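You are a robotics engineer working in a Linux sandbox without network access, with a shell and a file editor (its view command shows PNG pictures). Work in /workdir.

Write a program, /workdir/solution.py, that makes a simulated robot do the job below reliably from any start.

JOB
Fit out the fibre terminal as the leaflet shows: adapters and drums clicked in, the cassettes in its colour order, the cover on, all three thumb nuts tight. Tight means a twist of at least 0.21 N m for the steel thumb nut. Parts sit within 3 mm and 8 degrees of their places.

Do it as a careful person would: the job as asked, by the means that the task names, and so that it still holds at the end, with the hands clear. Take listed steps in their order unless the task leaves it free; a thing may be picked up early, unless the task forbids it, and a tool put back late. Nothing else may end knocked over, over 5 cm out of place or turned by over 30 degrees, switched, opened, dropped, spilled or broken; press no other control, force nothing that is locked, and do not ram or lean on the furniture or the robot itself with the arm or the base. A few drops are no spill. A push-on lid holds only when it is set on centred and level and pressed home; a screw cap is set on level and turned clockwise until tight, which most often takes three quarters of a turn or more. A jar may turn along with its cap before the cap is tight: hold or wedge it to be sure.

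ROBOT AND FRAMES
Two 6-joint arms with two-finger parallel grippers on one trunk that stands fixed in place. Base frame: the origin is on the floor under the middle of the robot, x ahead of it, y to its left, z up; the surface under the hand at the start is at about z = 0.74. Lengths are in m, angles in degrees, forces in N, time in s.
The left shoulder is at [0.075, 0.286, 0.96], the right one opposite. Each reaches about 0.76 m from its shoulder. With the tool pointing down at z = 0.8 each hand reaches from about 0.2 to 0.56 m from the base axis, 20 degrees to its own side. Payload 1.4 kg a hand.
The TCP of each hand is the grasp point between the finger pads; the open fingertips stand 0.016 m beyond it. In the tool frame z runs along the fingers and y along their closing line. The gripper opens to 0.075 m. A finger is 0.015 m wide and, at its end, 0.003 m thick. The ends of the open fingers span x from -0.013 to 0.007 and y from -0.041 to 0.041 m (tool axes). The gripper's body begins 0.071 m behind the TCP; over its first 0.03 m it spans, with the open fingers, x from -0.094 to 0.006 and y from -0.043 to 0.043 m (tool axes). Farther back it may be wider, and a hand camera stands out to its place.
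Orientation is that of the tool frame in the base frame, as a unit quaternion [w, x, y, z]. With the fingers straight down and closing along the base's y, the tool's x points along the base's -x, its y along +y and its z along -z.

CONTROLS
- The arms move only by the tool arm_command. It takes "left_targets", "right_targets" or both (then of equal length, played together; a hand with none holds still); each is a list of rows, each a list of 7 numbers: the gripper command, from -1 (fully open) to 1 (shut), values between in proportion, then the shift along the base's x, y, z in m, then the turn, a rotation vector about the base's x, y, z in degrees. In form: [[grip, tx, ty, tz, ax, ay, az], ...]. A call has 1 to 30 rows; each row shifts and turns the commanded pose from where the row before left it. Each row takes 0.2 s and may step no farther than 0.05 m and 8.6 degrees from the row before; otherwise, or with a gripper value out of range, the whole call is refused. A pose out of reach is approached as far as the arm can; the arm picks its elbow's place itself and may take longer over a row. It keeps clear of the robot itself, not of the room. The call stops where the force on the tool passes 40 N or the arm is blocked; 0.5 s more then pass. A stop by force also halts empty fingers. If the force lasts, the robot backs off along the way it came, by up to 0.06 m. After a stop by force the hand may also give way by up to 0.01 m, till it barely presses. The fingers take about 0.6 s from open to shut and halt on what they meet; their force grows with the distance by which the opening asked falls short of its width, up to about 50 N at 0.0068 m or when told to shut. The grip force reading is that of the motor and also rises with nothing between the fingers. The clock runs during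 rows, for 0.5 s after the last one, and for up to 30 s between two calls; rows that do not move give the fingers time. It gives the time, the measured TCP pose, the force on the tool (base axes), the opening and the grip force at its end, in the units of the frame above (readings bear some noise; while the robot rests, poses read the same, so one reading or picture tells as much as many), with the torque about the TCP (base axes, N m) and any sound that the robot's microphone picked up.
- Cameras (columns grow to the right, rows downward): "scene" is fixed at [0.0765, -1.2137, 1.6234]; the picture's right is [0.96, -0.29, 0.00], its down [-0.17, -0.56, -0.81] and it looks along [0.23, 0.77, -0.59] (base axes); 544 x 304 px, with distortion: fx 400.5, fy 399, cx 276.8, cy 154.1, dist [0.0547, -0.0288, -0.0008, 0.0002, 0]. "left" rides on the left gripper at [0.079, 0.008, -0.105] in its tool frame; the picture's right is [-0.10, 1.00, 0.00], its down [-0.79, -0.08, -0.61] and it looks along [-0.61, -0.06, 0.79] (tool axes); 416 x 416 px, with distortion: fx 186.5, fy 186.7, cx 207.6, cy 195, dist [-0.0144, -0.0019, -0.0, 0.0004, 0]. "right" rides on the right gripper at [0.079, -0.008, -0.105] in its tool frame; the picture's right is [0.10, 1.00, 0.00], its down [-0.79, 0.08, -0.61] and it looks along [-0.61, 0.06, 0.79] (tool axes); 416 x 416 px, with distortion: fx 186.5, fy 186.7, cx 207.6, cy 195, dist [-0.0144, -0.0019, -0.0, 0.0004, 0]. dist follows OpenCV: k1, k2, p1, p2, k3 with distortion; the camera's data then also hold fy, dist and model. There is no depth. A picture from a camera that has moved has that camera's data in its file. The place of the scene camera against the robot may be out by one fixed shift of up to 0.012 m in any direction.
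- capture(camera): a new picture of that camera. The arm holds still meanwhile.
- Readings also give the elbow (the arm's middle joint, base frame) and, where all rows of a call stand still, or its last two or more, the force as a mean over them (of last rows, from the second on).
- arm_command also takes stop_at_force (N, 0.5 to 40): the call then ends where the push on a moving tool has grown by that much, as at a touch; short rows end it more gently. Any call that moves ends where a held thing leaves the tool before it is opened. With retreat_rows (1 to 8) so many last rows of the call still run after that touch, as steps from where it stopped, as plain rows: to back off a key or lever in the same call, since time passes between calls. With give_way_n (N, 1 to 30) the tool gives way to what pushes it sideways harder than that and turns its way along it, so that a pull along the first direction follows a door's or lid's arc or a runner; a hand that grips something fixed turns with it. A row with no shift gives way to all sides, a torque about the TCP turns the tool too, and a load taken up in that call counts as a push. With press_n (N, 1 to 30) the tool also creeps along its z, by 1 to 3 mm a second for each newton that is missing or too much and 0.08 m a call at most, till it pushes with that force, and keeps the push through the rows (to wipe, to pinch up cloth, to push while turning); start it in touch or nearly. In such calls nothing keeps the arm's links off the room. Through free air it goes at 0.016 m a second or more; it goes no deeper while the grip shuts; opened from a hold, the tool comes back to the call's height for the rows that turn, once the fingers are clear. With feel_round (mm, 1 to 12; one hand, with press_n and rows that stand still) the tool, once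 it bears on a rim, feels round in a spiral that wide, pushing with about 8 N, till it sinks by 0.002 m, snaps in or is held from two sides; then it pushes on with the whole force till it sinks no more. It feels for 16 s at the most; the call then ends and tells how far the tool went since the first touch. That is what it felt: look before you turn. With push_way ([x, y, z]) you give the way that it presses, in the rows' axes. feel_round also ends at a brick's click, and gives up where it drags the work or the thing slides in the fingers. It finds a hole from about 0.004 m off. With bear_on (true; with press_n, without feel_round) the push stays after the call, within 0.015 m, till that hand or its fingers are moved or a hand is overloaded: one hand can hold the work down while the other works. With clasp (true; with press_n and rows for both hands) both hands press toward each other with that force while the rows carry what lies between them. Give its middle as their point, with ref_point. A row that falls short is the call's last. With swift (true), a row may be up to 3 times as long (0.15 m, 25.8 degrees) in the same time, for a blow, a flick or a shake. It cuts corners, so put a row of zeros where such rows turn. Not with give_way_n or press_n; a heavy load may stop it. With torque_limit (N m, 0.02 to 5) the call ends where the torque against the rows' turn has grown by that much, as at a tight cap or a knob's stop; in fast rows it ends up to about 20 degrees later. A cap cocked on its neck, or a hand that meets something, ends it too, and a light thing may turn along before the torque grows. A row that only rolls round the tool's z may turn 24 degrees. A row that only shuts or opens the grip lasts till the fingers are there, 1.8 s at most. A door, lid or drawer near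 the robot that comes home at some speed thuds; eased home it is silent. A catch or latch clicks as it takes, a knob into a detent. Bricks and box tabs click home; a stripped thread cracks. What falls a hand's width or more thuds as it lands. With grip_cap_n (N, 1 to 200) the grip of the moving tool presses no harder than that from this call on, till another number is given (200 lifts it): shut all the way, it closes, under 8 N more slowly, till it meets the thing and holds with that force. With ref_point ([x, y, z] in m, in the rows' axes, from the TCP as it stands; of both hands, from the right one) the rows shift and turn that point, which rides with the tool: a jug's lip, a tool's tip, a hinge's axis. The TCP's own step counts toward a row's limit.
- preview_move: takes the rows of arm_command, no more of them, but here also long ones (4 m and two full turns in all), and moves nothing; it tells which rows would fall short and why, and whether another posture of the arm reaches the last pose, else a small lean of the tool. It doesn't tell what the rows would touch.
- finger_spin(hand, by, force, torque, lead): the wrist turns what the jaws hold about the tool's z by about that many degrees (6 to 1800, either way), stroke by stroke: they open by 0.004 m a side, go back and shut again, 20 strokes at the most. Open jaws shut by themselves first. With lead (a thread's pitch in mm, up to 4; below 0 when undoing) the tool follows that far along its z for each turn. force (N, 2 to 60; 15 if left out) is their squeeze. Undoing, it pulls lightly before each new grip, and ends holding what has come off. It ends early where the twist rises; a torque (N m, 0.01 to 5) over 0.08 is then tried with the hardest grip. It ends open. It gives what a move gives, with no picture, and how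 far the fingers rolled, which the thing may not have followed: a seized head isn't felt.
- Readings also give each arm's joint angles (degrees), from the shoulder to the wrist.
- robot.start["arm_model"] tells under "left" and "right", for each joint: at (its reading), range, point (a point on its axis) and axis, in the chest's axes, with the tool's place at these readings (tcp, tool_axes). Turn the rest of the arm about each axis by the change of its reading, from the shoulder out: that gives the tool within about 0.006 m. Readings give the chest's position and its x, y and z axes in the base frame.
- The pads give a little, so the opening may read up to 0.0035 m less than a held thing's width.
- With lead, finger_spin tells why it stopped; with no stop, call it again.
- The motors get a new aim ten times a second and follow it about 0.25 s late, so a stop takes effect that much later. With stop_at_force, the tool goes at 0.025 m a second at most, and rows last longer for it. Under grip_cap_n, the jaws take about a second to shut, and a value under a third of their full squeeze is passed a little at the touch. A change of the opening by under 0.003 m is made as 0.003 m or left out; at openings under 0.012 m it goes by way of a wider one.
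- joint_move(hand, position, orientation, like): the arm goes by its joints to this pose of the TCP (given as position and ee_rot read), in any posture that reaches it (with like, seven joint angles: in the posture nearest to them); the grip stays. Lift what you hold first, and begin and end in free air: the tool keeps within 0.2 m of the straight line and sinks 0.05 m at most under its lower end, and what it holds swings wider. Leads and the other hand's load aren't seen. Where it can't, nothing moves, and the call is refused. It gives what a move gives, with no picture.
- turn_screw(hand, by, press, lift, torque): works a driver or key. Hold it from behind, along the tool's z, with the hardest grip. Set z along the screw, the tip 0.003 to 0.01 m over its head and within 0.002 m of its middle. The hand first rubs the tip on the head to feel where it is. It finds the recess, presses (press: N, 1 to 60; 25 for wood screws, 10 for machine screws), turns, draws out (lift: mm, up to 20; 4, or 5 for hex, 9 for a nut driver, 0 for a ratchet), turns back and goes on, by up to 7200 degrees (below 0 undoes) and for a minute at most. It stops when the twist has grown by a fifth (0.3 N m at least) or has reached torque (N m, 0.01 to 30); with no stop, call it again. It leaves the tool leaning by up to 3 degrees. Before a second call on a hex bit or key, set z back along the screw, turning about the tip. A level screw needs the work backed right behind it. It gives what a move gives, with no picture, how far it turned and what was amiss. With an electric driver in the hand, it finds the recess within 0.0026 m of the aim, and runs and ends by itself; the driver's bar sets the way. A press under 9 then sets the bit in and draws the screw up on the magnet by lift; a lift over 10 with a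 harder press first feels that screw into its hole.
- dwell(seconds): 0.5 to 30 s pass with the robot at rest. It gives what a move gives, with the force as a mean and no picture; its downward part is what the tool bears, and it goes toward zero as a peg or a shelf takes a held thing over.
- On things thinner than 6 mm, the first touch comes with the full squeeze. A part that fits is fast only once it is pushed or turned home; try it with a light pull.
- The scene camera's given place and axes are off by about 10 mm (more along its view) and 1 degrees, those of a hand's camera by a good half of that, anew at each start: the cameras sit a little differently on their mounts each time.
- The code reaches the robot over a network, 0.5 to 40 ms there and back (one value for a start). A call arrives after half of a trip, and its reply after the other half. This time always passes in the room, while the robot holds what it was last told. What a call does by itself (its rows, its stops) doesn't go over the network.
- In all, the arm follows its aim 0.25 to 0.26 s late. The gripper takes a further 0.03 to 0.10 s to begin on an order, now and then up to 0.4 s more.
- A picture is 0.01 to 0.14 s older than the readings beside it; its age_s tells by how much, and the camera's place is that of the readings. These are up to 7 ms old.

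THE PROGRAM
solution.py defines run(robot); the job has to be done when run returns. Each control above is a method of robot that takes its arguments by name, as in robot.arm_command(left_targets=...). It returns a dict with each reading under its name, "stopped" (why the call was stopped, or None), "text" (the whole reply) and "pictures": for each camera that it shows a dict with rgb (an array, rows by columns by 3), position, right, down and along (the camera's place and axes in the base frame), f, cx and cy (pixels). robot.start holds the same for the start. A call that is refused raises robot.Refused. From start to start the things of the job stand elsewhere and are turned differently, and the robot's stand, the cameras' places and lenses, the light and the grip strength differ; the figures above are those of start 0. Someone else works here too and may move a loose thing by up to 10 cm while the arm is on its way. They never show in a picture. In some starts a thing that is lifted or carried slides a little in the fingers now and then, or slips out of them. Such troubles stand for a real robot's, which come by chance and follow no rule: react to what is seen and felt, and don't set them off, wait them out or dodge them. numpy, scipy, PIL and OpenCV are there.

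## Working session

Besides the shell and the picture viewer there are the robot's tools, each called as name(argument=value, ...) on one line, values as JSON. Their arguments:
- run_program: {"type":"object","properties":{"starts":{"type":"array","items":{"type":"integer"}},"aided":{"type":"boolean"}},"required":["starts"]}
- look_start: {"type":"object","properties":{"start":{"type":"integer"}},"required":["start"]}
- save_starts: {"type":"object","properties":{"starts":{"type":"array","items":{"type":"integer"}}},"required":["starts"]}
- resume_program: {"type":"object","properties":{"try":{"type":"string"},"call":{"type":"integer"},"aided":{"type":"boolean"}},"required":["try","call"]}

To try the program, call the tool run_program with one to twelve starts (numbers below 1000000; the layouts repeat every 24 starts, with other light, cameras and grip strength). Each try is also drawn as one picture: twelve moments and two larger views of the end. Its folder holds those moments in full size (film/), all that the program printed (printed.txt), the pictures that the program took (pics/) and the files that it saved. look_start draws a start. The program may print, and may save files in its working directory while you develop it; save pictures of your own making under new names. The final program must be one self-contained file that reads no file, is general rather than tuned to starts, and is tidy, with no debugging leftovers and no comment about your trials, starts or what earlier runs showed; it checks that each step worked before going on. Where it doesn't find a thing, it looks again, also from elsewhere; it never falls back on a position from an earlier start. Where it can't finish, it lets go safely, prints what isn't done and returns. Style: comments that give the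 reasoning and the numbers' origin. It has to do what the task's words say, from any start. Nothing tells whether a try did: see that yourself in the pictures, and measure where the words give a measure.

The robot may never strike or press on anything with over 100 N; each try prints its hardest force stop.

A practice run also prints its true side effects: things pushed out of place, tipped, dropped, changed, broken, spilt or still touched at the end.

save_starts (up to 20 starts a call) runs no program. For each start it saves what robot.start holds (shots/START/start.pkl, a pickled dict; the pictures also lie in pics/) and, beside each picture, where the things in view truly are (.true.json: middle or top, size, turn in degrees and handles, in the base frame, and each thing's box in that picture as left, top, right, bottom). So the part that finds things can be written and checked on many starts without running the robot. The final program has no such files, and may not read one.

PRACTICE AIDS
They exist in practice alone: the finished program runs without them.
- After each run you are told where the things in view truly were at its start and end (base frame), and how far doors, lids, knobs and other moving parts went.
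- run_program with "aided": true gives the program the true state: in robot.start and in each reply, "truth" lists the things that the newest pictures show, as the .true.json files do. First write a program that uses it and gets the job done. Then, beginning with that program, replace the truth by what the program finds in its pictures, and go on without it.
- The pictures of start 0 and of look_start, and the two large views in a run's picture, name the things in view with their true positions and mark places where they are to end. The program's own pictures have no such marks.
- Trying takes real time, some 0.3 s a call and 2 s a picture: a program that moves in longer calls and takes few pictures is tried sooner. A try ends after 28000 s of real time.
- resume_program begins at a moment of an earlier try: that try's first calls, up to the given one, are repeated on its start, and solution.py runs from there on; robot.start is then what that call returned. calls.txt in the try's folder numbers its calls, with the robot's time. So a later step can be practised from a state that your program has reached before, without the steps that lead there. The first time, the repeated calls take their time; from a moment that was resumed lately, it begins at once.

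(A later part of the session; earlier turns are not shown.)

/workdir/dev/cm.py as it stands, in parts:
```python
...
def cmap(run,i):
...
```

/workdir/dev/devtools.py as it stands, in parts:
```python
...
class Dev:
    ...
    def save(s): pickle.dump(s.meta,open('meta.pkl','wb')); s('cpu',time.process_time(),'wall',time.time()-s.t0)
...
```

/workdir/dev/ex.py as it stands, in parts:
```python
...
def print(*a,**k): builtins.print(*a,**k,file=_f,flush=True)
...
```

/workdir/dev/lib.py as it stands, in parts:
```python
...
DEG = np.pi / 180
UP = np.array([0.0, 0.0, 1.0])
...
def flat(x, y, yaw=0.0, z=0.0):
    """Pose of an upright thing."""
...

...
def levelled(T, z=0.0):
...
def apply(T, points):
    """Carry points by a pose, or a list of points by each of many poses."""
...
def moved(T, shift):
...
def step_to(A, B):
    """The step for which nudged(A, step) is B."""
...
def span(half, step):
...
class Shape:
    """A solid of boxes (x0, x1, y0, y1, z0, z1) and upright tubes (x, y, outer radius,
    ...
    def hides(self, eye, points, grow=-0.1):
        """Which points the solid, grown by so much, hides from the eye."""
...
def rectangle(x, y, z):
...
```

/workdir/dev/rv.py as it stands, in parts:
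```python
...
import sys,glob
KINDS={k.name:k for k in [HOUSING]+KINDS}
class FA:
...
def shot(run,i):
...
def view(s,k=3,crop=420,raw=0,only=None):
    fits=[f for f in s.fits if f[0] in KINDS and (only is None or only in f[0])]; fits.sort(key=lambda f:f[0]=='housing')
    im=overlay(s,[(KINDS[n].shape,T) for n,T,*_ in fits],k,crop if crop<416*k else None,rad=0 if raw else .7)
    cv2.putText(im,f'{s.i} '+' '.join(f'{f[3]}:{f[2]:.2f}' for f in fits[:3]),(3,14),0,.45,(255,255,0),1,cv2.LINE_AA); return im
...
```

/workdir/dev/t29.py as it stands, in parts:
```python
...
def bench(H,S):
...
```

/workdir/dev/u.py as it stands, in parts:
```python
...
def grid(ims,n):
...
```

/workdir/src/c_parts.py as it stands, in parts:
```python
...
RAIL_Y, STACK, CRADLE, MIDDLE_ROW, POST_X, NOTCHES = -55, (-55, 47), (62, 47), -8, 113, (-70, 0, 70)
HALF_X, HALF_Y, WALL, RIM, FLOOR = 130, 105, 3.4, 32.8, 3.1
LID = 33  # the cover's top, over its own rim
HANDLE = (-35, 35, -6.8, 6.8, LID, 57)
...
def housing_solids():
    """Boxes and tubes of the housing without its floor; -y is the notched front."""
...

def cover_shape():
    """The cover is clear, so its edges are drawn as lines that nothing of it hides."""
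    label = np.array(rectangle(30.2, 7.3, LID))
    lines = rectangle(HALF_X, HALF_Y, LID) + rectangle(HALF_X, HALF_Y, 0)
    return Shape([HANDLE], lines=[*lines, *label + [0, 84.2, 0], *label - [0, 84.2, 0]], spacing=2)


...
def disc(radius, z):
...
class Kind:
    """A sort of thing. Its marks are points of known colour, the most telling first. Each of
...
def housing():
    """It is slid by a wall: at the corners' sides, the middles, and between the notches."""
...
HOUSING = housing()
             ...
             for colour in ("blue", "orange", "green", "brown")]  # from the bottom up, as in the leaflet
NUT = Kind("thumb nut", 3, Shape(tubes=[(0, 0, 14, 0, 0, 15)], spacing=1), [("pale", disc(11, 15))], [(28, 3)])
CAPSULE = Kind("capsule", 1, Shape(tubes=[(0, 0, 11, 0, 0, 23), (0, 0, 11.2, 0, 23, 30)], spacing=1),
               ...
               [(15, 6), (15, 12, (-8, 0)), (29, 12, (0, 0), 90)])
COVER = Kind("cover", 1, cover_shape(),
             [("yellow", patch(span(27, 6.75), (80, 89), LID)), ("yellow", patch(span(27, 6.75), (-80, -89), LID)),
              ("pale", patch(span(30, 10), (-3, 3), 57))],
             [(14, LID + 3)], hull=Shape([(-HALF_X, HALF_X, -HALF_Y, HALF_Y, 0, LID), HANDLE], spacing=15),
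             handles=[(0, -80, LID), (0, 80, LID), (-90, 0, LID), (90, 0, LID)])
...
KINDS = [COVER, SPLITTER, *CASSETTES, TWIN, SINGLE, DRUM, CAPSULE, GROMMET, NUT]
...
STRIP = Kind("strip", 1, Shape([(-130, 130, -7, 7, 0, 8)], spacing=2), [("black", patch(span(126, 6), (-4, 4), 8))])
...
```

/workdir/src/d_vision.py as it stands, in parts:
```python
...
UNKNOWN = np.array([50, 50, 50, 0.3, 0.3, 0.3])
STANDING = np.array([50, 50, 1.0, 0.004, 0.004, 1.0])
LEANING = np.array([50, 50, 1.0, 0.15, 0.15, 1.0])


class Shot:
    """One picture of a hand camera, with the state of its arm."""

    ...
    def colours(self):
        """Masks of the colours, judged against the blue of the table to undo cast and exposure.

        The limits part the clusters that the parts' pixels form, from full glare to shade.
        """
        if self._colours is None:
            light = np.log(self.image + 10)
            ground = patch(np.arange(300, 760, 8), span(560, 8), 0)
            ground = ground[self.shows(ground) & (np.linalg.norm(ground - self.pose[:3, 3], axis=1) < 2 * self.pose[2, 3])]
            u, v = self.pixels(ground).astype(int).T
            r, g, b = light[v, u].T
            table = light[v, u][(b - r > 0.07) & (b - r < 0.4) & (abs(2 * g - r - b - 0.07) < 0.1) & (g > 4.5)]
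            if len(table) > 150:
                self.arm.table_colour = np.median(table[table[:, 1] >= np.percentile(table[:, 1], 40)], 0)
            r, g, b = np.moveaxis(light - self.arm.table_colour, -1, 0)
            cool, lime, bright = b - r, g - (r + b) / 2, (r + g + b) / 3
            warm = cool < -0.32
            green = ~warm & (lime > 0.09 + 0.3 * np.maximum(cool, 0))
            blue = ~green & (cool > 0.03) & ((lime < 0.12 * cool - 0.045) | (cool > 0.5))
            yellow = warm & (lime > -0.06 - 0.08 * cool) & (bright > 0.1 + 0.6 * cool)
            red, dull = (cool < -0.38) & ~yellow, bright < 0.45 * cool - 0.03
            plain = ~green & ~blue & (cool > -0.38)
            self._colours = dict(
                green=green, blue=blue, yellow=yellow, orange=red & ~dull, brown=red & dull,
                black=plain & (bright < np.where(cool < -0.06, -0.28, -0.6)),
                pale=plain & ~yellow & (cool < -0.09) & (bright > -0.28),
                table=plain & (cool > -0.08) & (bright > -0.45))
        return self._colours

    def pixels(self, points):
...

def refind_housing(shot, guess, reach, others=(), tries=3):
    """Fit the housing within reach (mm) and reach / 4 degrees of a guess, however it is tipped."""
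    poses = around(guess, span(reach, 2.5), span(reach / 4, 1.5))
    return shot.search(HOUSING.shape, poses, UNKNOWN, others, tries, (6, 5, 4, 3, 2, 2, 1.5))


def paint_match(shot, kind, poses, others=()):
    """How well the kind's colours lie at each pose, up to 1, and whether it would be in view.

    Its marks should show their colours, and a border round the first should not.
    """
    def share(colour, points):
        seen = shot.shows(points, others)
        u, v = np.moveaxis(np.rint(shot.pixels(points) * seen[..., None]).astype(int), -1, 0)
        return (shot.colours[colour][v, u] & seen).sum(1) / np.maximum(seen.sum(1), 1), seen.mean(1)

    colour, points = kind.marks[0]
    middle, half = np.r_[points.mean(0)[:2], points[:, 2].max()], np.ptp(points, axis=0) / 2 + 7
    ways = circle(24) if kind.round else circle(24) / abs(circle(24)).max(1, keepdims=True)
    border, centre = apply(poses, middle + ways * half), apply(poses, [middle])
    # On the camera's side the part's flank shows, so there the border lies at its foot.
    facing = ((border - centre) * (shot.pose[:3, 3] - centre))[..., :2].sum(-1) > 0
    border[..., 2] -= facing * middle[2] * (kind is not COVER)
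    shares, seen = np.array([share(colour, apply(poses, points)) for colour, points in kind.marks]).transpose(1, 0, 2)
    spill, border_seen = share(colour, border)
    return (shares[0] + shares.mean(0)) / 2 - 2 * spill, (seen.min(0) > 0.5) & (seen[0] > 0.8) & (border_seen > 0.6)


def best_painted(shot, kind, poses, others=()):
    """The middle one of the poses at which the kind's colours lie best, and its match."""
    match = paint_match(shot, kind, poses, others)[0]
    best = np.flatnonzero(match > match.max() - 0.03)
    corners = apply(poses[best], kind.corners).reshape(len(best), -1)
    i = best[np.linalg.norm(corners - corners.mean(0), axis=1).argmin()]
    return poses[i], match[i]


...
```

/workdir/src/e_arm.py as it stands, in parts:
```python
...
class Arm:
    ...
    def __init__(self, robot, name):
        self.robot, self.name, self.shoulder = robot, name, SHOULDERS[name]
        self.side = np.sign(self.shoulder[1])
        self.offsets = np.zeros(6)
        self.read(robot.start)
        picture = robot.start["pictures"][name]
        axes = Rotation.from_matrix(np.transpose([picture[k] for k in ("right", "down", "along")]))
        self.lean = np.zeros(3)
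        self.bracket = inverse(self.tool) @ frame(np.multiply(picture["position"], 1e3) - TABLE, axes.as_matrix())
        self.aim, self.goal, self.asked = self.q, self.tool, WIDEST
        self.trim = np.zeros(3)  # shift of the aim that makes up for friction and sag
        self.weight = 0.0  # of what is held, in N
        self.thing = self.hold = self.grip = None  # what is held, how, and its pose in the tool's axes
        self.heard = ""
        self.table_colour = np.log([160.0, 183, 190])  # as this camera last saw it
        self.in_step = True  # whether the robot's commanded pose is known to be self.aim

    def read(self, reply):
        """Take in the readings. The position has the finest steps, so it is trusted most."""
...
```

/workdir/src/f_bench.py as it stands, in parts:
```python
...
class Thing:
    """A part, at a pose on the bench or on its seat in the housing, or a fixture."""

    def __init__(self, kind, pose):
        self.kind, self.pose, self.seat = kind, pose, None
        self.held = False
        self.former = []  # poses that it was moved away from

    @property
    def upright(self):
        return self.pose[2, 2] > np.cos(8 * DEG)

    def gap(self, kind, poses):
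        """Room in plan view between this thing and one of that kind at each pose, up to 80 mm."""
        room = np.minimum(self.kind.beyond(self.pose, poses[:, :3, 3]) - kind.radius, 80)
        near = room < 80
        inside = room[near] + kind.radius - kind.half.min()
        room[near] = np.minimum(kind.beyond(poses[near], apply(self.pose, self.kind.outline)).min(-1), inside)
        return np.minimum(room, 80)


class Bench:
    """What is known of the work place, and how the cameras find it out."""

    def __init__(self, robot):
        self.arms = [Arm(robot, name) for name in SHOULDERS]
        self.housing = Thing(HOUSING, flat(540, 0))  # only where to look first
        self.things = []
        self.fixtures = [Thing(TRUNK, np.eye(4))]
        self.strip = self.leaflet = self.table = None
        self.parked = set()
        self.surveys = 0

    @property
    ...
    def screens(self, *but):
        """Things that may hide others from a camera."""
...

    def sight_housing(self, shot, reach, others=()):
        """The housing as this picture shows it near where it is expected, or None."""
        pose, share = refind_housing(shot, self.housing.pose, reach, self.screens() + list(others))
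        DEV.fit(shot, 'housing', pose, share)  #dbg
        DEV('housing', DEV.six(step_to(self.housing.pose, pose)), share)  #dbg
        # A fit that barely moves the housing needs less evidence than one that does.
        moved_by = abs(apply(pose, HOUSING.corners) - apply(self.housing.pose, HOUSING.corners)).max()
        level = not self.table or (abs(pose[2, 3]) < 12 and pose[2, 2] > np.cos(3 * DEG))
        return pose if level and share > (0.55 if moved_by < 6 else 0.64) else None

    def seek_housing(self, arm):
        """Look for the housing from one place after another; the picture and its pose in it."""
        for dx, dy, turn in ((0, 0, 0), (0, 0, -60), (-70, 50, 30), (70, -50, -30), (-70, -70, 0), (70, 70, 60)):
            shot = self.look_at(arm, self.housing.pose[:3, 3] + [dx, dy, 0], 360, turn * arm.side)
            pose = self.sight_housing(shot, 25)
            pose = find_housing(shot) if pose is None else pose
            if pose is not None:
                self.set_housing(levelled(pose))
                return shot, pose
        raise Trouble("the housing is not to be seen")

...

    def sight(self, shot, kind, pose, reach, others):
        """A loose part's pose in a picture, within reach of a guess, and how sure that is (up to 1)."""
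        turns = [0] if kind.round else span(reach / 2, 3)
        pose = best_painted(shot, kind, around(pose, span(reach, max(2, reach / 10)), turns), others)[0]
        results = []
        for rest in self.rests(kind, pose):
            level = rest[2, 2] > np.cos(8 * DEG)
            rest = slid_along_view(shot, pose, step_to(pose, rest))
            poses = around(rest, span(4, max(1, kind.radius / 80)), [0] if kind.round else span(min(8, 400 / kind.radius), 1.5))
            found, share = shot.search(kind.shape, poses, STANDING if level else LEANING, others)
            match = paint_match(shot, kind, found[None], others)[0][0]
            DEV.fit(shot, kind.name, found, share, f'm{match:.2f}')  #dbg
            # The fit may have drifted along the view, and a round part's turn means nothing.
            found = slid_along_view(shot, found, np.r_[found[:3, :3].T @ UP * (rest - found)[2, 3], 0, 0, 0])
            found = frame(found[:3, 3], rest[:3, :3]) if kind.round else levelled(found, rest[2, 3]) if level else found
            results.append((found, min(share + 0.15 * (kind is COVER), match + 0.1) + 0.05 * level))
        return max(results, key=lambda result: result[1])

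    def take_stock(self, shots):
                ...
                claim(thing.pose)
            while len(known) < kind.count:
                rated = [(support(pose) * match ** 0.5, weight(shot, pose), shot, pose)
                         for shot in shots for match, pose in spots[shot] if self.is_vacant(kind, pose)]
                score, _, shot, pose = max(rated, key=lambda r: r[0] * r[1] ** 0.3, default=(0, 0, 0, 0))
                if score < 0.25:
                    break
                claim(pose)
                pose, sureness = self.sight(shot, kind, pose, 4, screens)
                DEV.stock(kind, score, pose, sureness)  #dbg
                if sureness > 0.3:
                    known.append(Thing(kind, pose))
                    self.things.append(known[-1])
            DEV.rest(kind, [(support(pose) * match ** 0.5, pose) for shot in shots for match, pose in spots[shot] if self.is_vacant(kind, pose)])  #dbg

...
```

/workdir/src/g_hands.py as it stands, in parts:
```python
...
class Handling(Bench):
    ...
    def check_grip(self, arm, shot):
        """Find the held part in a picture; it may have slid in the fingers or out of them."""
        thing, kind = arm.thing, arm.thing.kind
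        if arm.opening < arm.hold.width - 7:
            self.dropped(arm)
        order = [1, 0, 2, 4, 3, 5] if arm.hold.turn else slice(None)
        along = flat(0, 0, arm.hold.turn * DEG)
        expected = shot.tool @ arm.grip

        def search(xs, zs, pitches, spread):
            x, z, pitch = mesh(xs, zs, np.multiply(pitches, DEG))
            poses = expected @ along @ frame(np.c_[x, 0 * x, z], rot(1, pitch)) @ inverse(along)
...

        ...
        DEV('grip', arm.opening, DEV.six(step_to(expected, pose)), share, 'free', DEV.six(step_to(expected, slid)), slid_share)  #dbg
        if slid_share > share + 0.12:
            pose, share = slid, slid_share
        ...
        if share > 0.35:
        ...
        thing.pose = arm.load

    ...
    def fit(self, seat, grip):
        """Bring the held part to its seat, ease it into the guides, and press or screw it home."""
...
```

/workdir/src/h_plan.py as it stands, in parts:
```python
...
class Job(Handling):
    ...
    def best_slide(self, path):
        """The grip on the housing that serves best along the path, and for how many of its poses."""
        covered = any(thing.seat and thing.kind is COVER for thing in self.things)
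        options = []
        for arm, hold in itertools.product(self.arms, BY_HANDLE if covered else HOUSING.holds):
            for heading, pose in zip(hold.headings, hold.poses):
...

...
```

View /workdir/v/a.png

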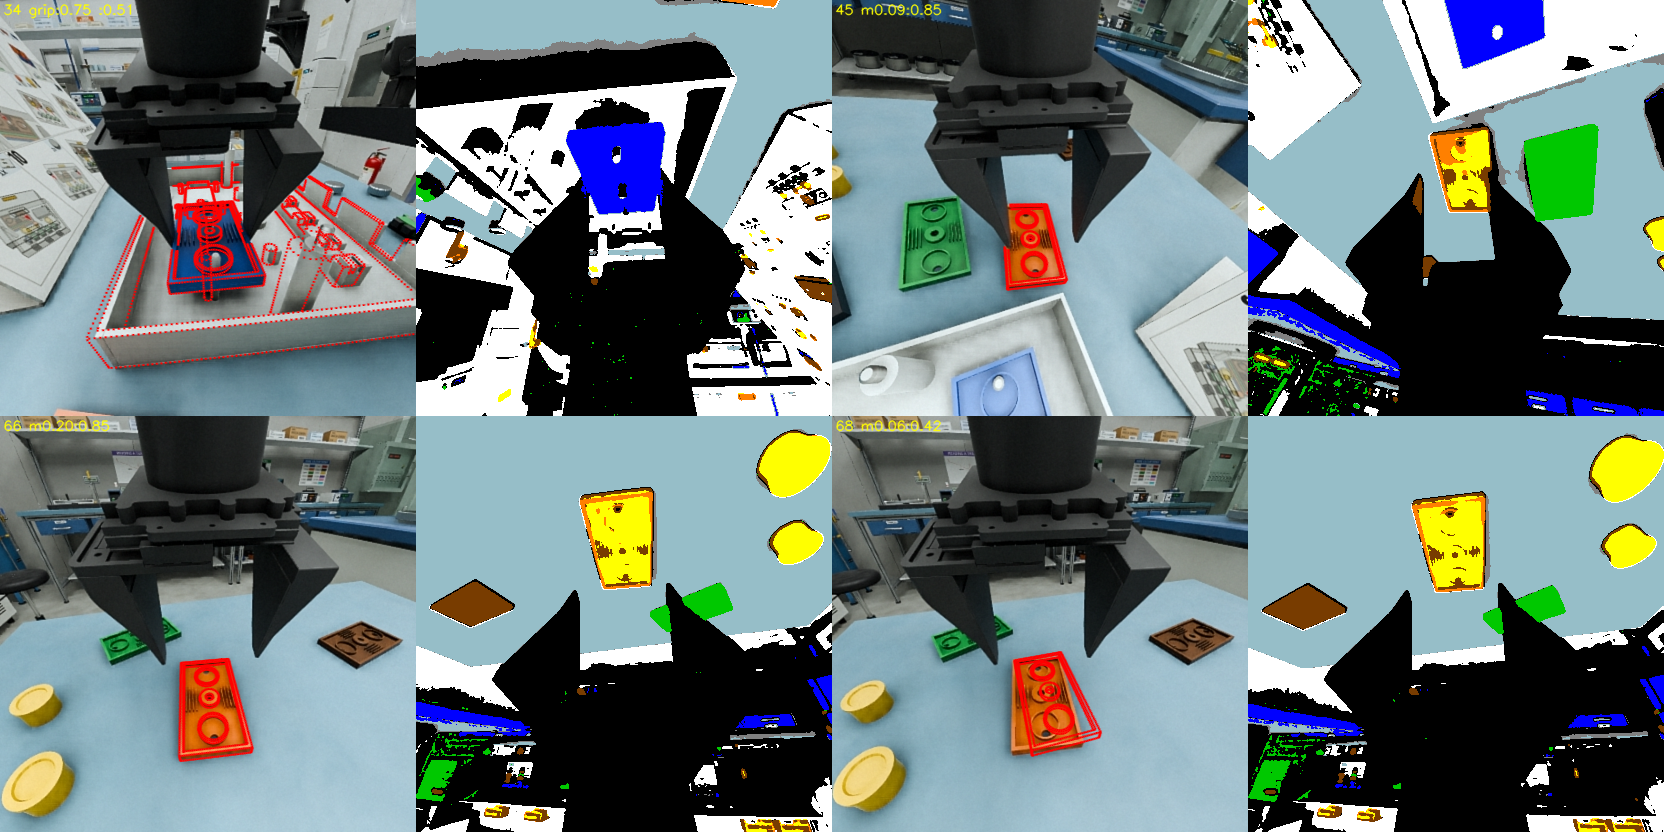

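```bash
cd /workdir; export OMP_NUM_THREADS=1 OPENBLAS_NUM_THREADS=1; python - <<'E'
p='src/d_vision.py'; s=open(p).read()
s=s.replace('''            yellow = warm & (lime > -0.06 - 0.08 * cool) & (bright > 0.1 + 0.6 * cool)
''','''            R, G, B = np.moveaxis(np.exp(light - self.arm.table_colour) * TABLE_COLOUR, -1, 0)
            yellow = warm & (G - B > 0.62 * (R - B)) & (bright > 0.1 + 0.6 * cool)
''')
s=s.replace('''                table=plain & (cool > -0.08) & (bright > -0.45))
''','''                table=plain & (cool > -0.08) & (bright > -0.45))
            self._colours.update(steel=self._colours["pale"], warm=warm, grey=plain & (cool < -0.07))
''')
s=s.replace('''LEANING = np.array([50, 50, 1.0, 0.15, 0.15, 1.0])
''','''LEANING = np.array([50, 50, 1.0, 0.15, 0.15, 1.0])
TABLE_COLOUR = np.array([160.0, 183, 190])  # in white light
# What will do to know a part again from close by, where the hand shades it and steel mirrors the hand.
AKIN = dict(orange="warm", brown="warm", yellow="warm", steel="grey")
''')
s=s.replace('''def paint_match(shot, kind, poses, others=()):''','''def paint_match(shot, kind, poses, others=(), akin=False):''')
s=s.replace('''        return (shot.colours[colour][v, u] & seen).sum(1) / np.maximum(seen.sum(1), 1), seen.mean(1)
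''','''        mask = shot.colours[AKIN.get(colour, colour) if akin else colour]
        return (mask[v, u] & seen).sum(1) / np.maximum(seen.sum(1), 1), seen.mean(1)
''')
s=s.replace('''def best_painted(shot, kind, poses, others=()):''','''def best_painted(shot, kind, poses, others=(), akin=False):''')
s=s.replace('''    match = paint_match(shot, kind, poses, others)[0]
    best =''','''    match = paint_match(shot, kind, poses, others, akin)[0]
    best =''')
s=s.replace('''def refind_housing(shot, guess, reach, others=(), tries=3):''','''def refind_housing(shot, guess, reach, others=(), tries=3, shape=HOUSING.shape):''')
s=s.replace("return shot.search(HOUSING.shape, poses, UNKNOWN, others, tries,","return shot.search(shape, poses, UNKNOWN, others, tries,")
open(p,'w').write(s)
p='src/e_arm.py'; s=open(p).read()
s=s.replace("np.log([160.0, 183, 190])","np.log(TABLE_COLOUR)")
open(p,'w').write(s)
p='src/c_parts.py'; s=open(p).read()
s=s.replace('[("pale", disc(11, 15))]','[("steel", disc(11, 15))]')
s=s.replace('''def cover_shape():
    """The cover is clear, so its edges are drawn as lines that nothing of it hides."""
    label = np.array(rectangle(30.2, 7.3, LID))
    lines = rectangle(HALF_X, HALF_Y, LID) + rectangle(HALF_X, HALF_Y, 0)
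    return Shape([HANDLE], lines=[*lines, *label + [0, 84.2, 0], *label - [0, 84.2, 0]], spacing=2)
''','''def cover_lines():
    """The cover is clear, so its edges are drawn as lines that nothing of it hides."""
    label = np.array(rectangle(30.2, 7.3, LID))
    return np.array([*rectangle(HALF_X, HALF_Y, LID), *label + [0, 84.2, 0], *label - [0, 84.2, 0]])


def closed_shape():
    """The housing with its cover on, without the inner ribs, which barely show through it."""
    boxes, tubes = housing_solids()
    walls = [box for box in boxes if max(abs(box[0]) - HALF_X, abs(box[1]) - HALF_X, abs(box[2]) - HALF_Y, abs(box[3]) - HALF_Y) == 0]
    boxes = [(-HALF_X, HALF_X, -HALF_Y, HALF_Y, 0, FLOOR), *walls, np.add(HANDLE, [0, 0, 0, 0, RIM, RIM])]
    return Shape(boxes, [tube for tube in tubes if abs(tube[0]) == POST_X], cover_lines() + RIM * UP, spacing=2)
''')
s=s.replace('COVER = Kind("cover", 1, cover_shape(),','CLOSED = closed_shape()\nCOVER = Kind("cover", 1, Shape([HANDLE], lines=[*cover_lines(), *rectangle(HALF_X, HALF_Y, 0)], spacing=2),')
open(p,'w').write(s)
p='src/f_bench.py'; s=open(p).read()
a=s.index('    def sight_housing'); b=s.index('    def seek_housing')
s=s[:a]+'''    @property
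    def covered(self):
        return any(thing.seat and thing.kind is COVER for thing in self.things)

    def sight_housing(self, shot, reach, others=()):
        """The housing as this picture shows it near where it is expected, or None."""
        others = self.screens() + list(others)
        shape = CLOSED if self.covered else HOUSING.shape
        # A cover in the hand dims the edges behind it.
        dimmed = 0.08 * (self.covered or any(arm.thing and arm.thing.kind is COVER for arm in self.arms))
        best = (None, 0)
        for reach in sorted({reach, 25}):
            pose, share = refind_housing(shot, self.housing.pose, reach, others, shape=shape)
            DEV.fit(shot, 'closed' if self.covered else 'housing', pose, share)  #dbg
            DEV('housing', DEV.six(step_to(self.housing.pose, pose)), share)  #dbg
            # A fit that barely moves the housing needs less evidence than one that does.
            moved_by = abs(apply(pose, HOUSING.corners) - apply(self.housing.pose, HOUSING.corners)).max()
            level = not self.table or (abs(pose[2, 3]) < 12 and pose[2, 2] > np.cos(3 * DEG))
            merit = level * (share + dimmed - (0.54 if moved_by < 6 else 0.63))
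            best = max(best, (pose, merit), key=lambda result: result[1])
            if merit > 0.14:
                break
        return best[0]

'''+s[b:]
s=s.replace('''    def sight(self, shot, kind, pose, reach, others):''','''    def sight(self, shot, kind, pose, reach, others, akin=True):''')
s=s.replace("span(reach, max(2, reach / 10)), turns), others)[0]","span(reach, max(2, reach / 10)), turns), others, akin)[0]")
s=s.replace("match = paint_match(shot, kind, found[None], others)[0][0]","match = paint_match(shot, kind, found[None], others, akin)[0][0]")
s=s.replace("self.sight(shot, kind, pose, 4, screens)","self.sight(shot, kind, pose, 4, screens, akin=False)")
open(p,'w').write(s)
p='src/g_hands.py'; s=open(p).read()
s=s.replace("        if slid_share > share + 0.12:","        if slid_share - 0.008 * np.linalg.norm(step_to(pose, slid)[:3]) > share + 0.09:")
open(p,'w').write(s)
p='src/h_plan.py'; s=open(p).read()
s=s.replace("        covered = any(thing.seat and thing.kind is COVER for thing in self.things)\n","").replace("BY_HANDLE if covered","BY_HANDLE if self.covered")
open(p,'w').write(s)
p='dev/rv.py'; s=open(p).read()
s=s.replace("KINDS={k.name:k for k in [HOUSING]+KINDS}","KINDS={k.name:k for k in [HOUSING,STRIP,Kind('closed',1,CLOSED)]+KINDS}").replace("f[0]=='housing')","f[0] in('housing','closed'))")
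open(p,'w').write(s)
E
./build; cd dev; cat > t36.py <<'E'
from cm import *; from t29b import bench
b=bench(flat(0,0),None); b.strip=Thing(STRIP,flat(291,37,88*DEG))
for run,ids,n in (('012_start139',(45,66,68,70),'orange cassette'),('012_start120',(35,36,43,44,47,50,53),'thumb nut')):
    for i in ids:
        s,m=cmap(run,i); P=[f[1] for f in s.fits if f[0]==n][0]; p,sure=b.sight(s,KINDS[n],moved(levelled(P),[3,-3,0]),10,[]); print(' ',n,DEV.six(step_to(P,p)),round(sure,2),paint_match(s,KINDS[n],p[None],(),True)[0],paint_match(s,KINDS[n],p[None])[0])
ims=[]
for i in (34,38,41,42):
    s=shot('012_start120',i); P=[f[1] for f in s.fits if f[0]=='housing'][0]; p,sh=refind_housing(s,moved(P,[4,-4,0]),10,shape=CLOSED); print(DEV.six(step_to(P,p)),sh); s.fits=[('closed',p,sh,'')]; ims.append(view(s,2,600))
save('a',grid(ims[:2],2))
E
python t36.py | grep -v '^[0-9][0-9] '
```

```text
  orange cassette [-0.7  0.2  1.1 -0.  -0.  -0. ] 0.9 [0.9] [0.5]
  orange cassette [-0.6  0.1  0.9 -0.  -0.   0. ] 0.9 [1.] [0.7]
  orange cassette [-1.2  9.   0.1 -0.  -0.  -7.5] 0.85 [1.] [0.7]
  orange cassette [-0.9  0.1  1.3 -0.  -0.   0. ] 0.86 [1.] [0.7]
  thumb nut [ 0.7 -1.  -0.1 -0.   0.  -0. ] 0.58 [1.] [1.]
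  thumb nut [-0.2  0.2  0.3 -0.  -0.   0. ] 0.72 [1.] [0.4]
  thumb nut [-0.   0.   0.1  0.  -0.  -0. ] 0.64 [1.] [1.]
  thumb nut [-0.2 -0.   0.3 -0.  -0.   0. ] 0.82 [1.] [0.1]
  thumb nut [-2.3 -0.5  0.  -0.  -0.   0. ] 0.74 [1.] [0.3]
  thumb nut [-0.1  0.1  0.2  0.  -0.  -0. ] 0.79 [1.] [0.2]
  thumb nut [-2.5  0.5  0.1  0.   0.   0. ] 0.85 [1.] [0.2]
[-1.4  0.8 -0.4 -0.4 -0.1  0.1] 0.6867256637168142
[-1.4  1.7 -1.2  0.2  0.9  0. ] 0.5810336176618164
[-0.5  4.   0.8  1.1 -2.2 -0.2] 0.560593569661995
[-0.4  0.3 -0.1 -0.1 -0.1 -0.2] 0.6270627062706271
```

View /workdir/v/a.png

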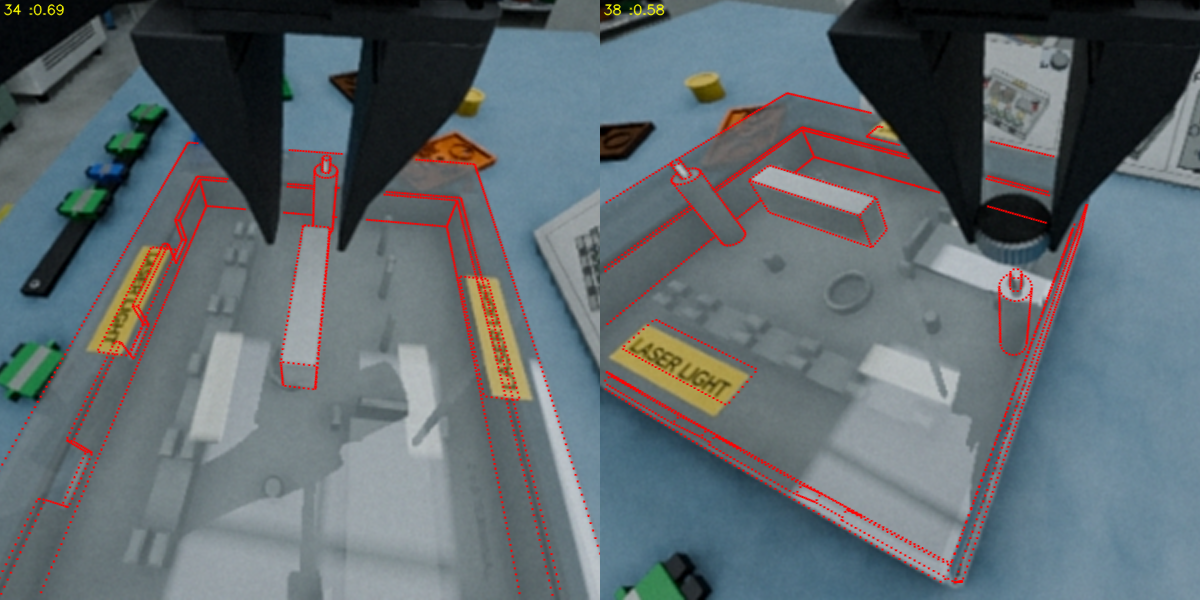

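```bash
cd /workdir; ls; wc -l src/*; cat build
```

```text
build
dev
final.py
pics
runs
shots
solution.py
src
src_ctx3
start0
v
   187 src/a_base.py
   103 src/b_shapes.py
   235 src/c_parts.py
   306 src/d_vision.py
   202 src/e_arm.py
   336 src/f_bench.py
   363 src/g_hands.py
   431 src/h_plan.py
  2163 total
#!/bin/bash
# dev/lib.py: all parts with the debug lines; final.py: without them
cd /workdir; (echo "import sys; sys.path.insert(0,'/workdir/dev'); from devtools import DEV"; cat src/[a-z]_*.py) > dev/lib.py
cat src/[a-z]_*.py | grep -v '#dbg' > final.py
```

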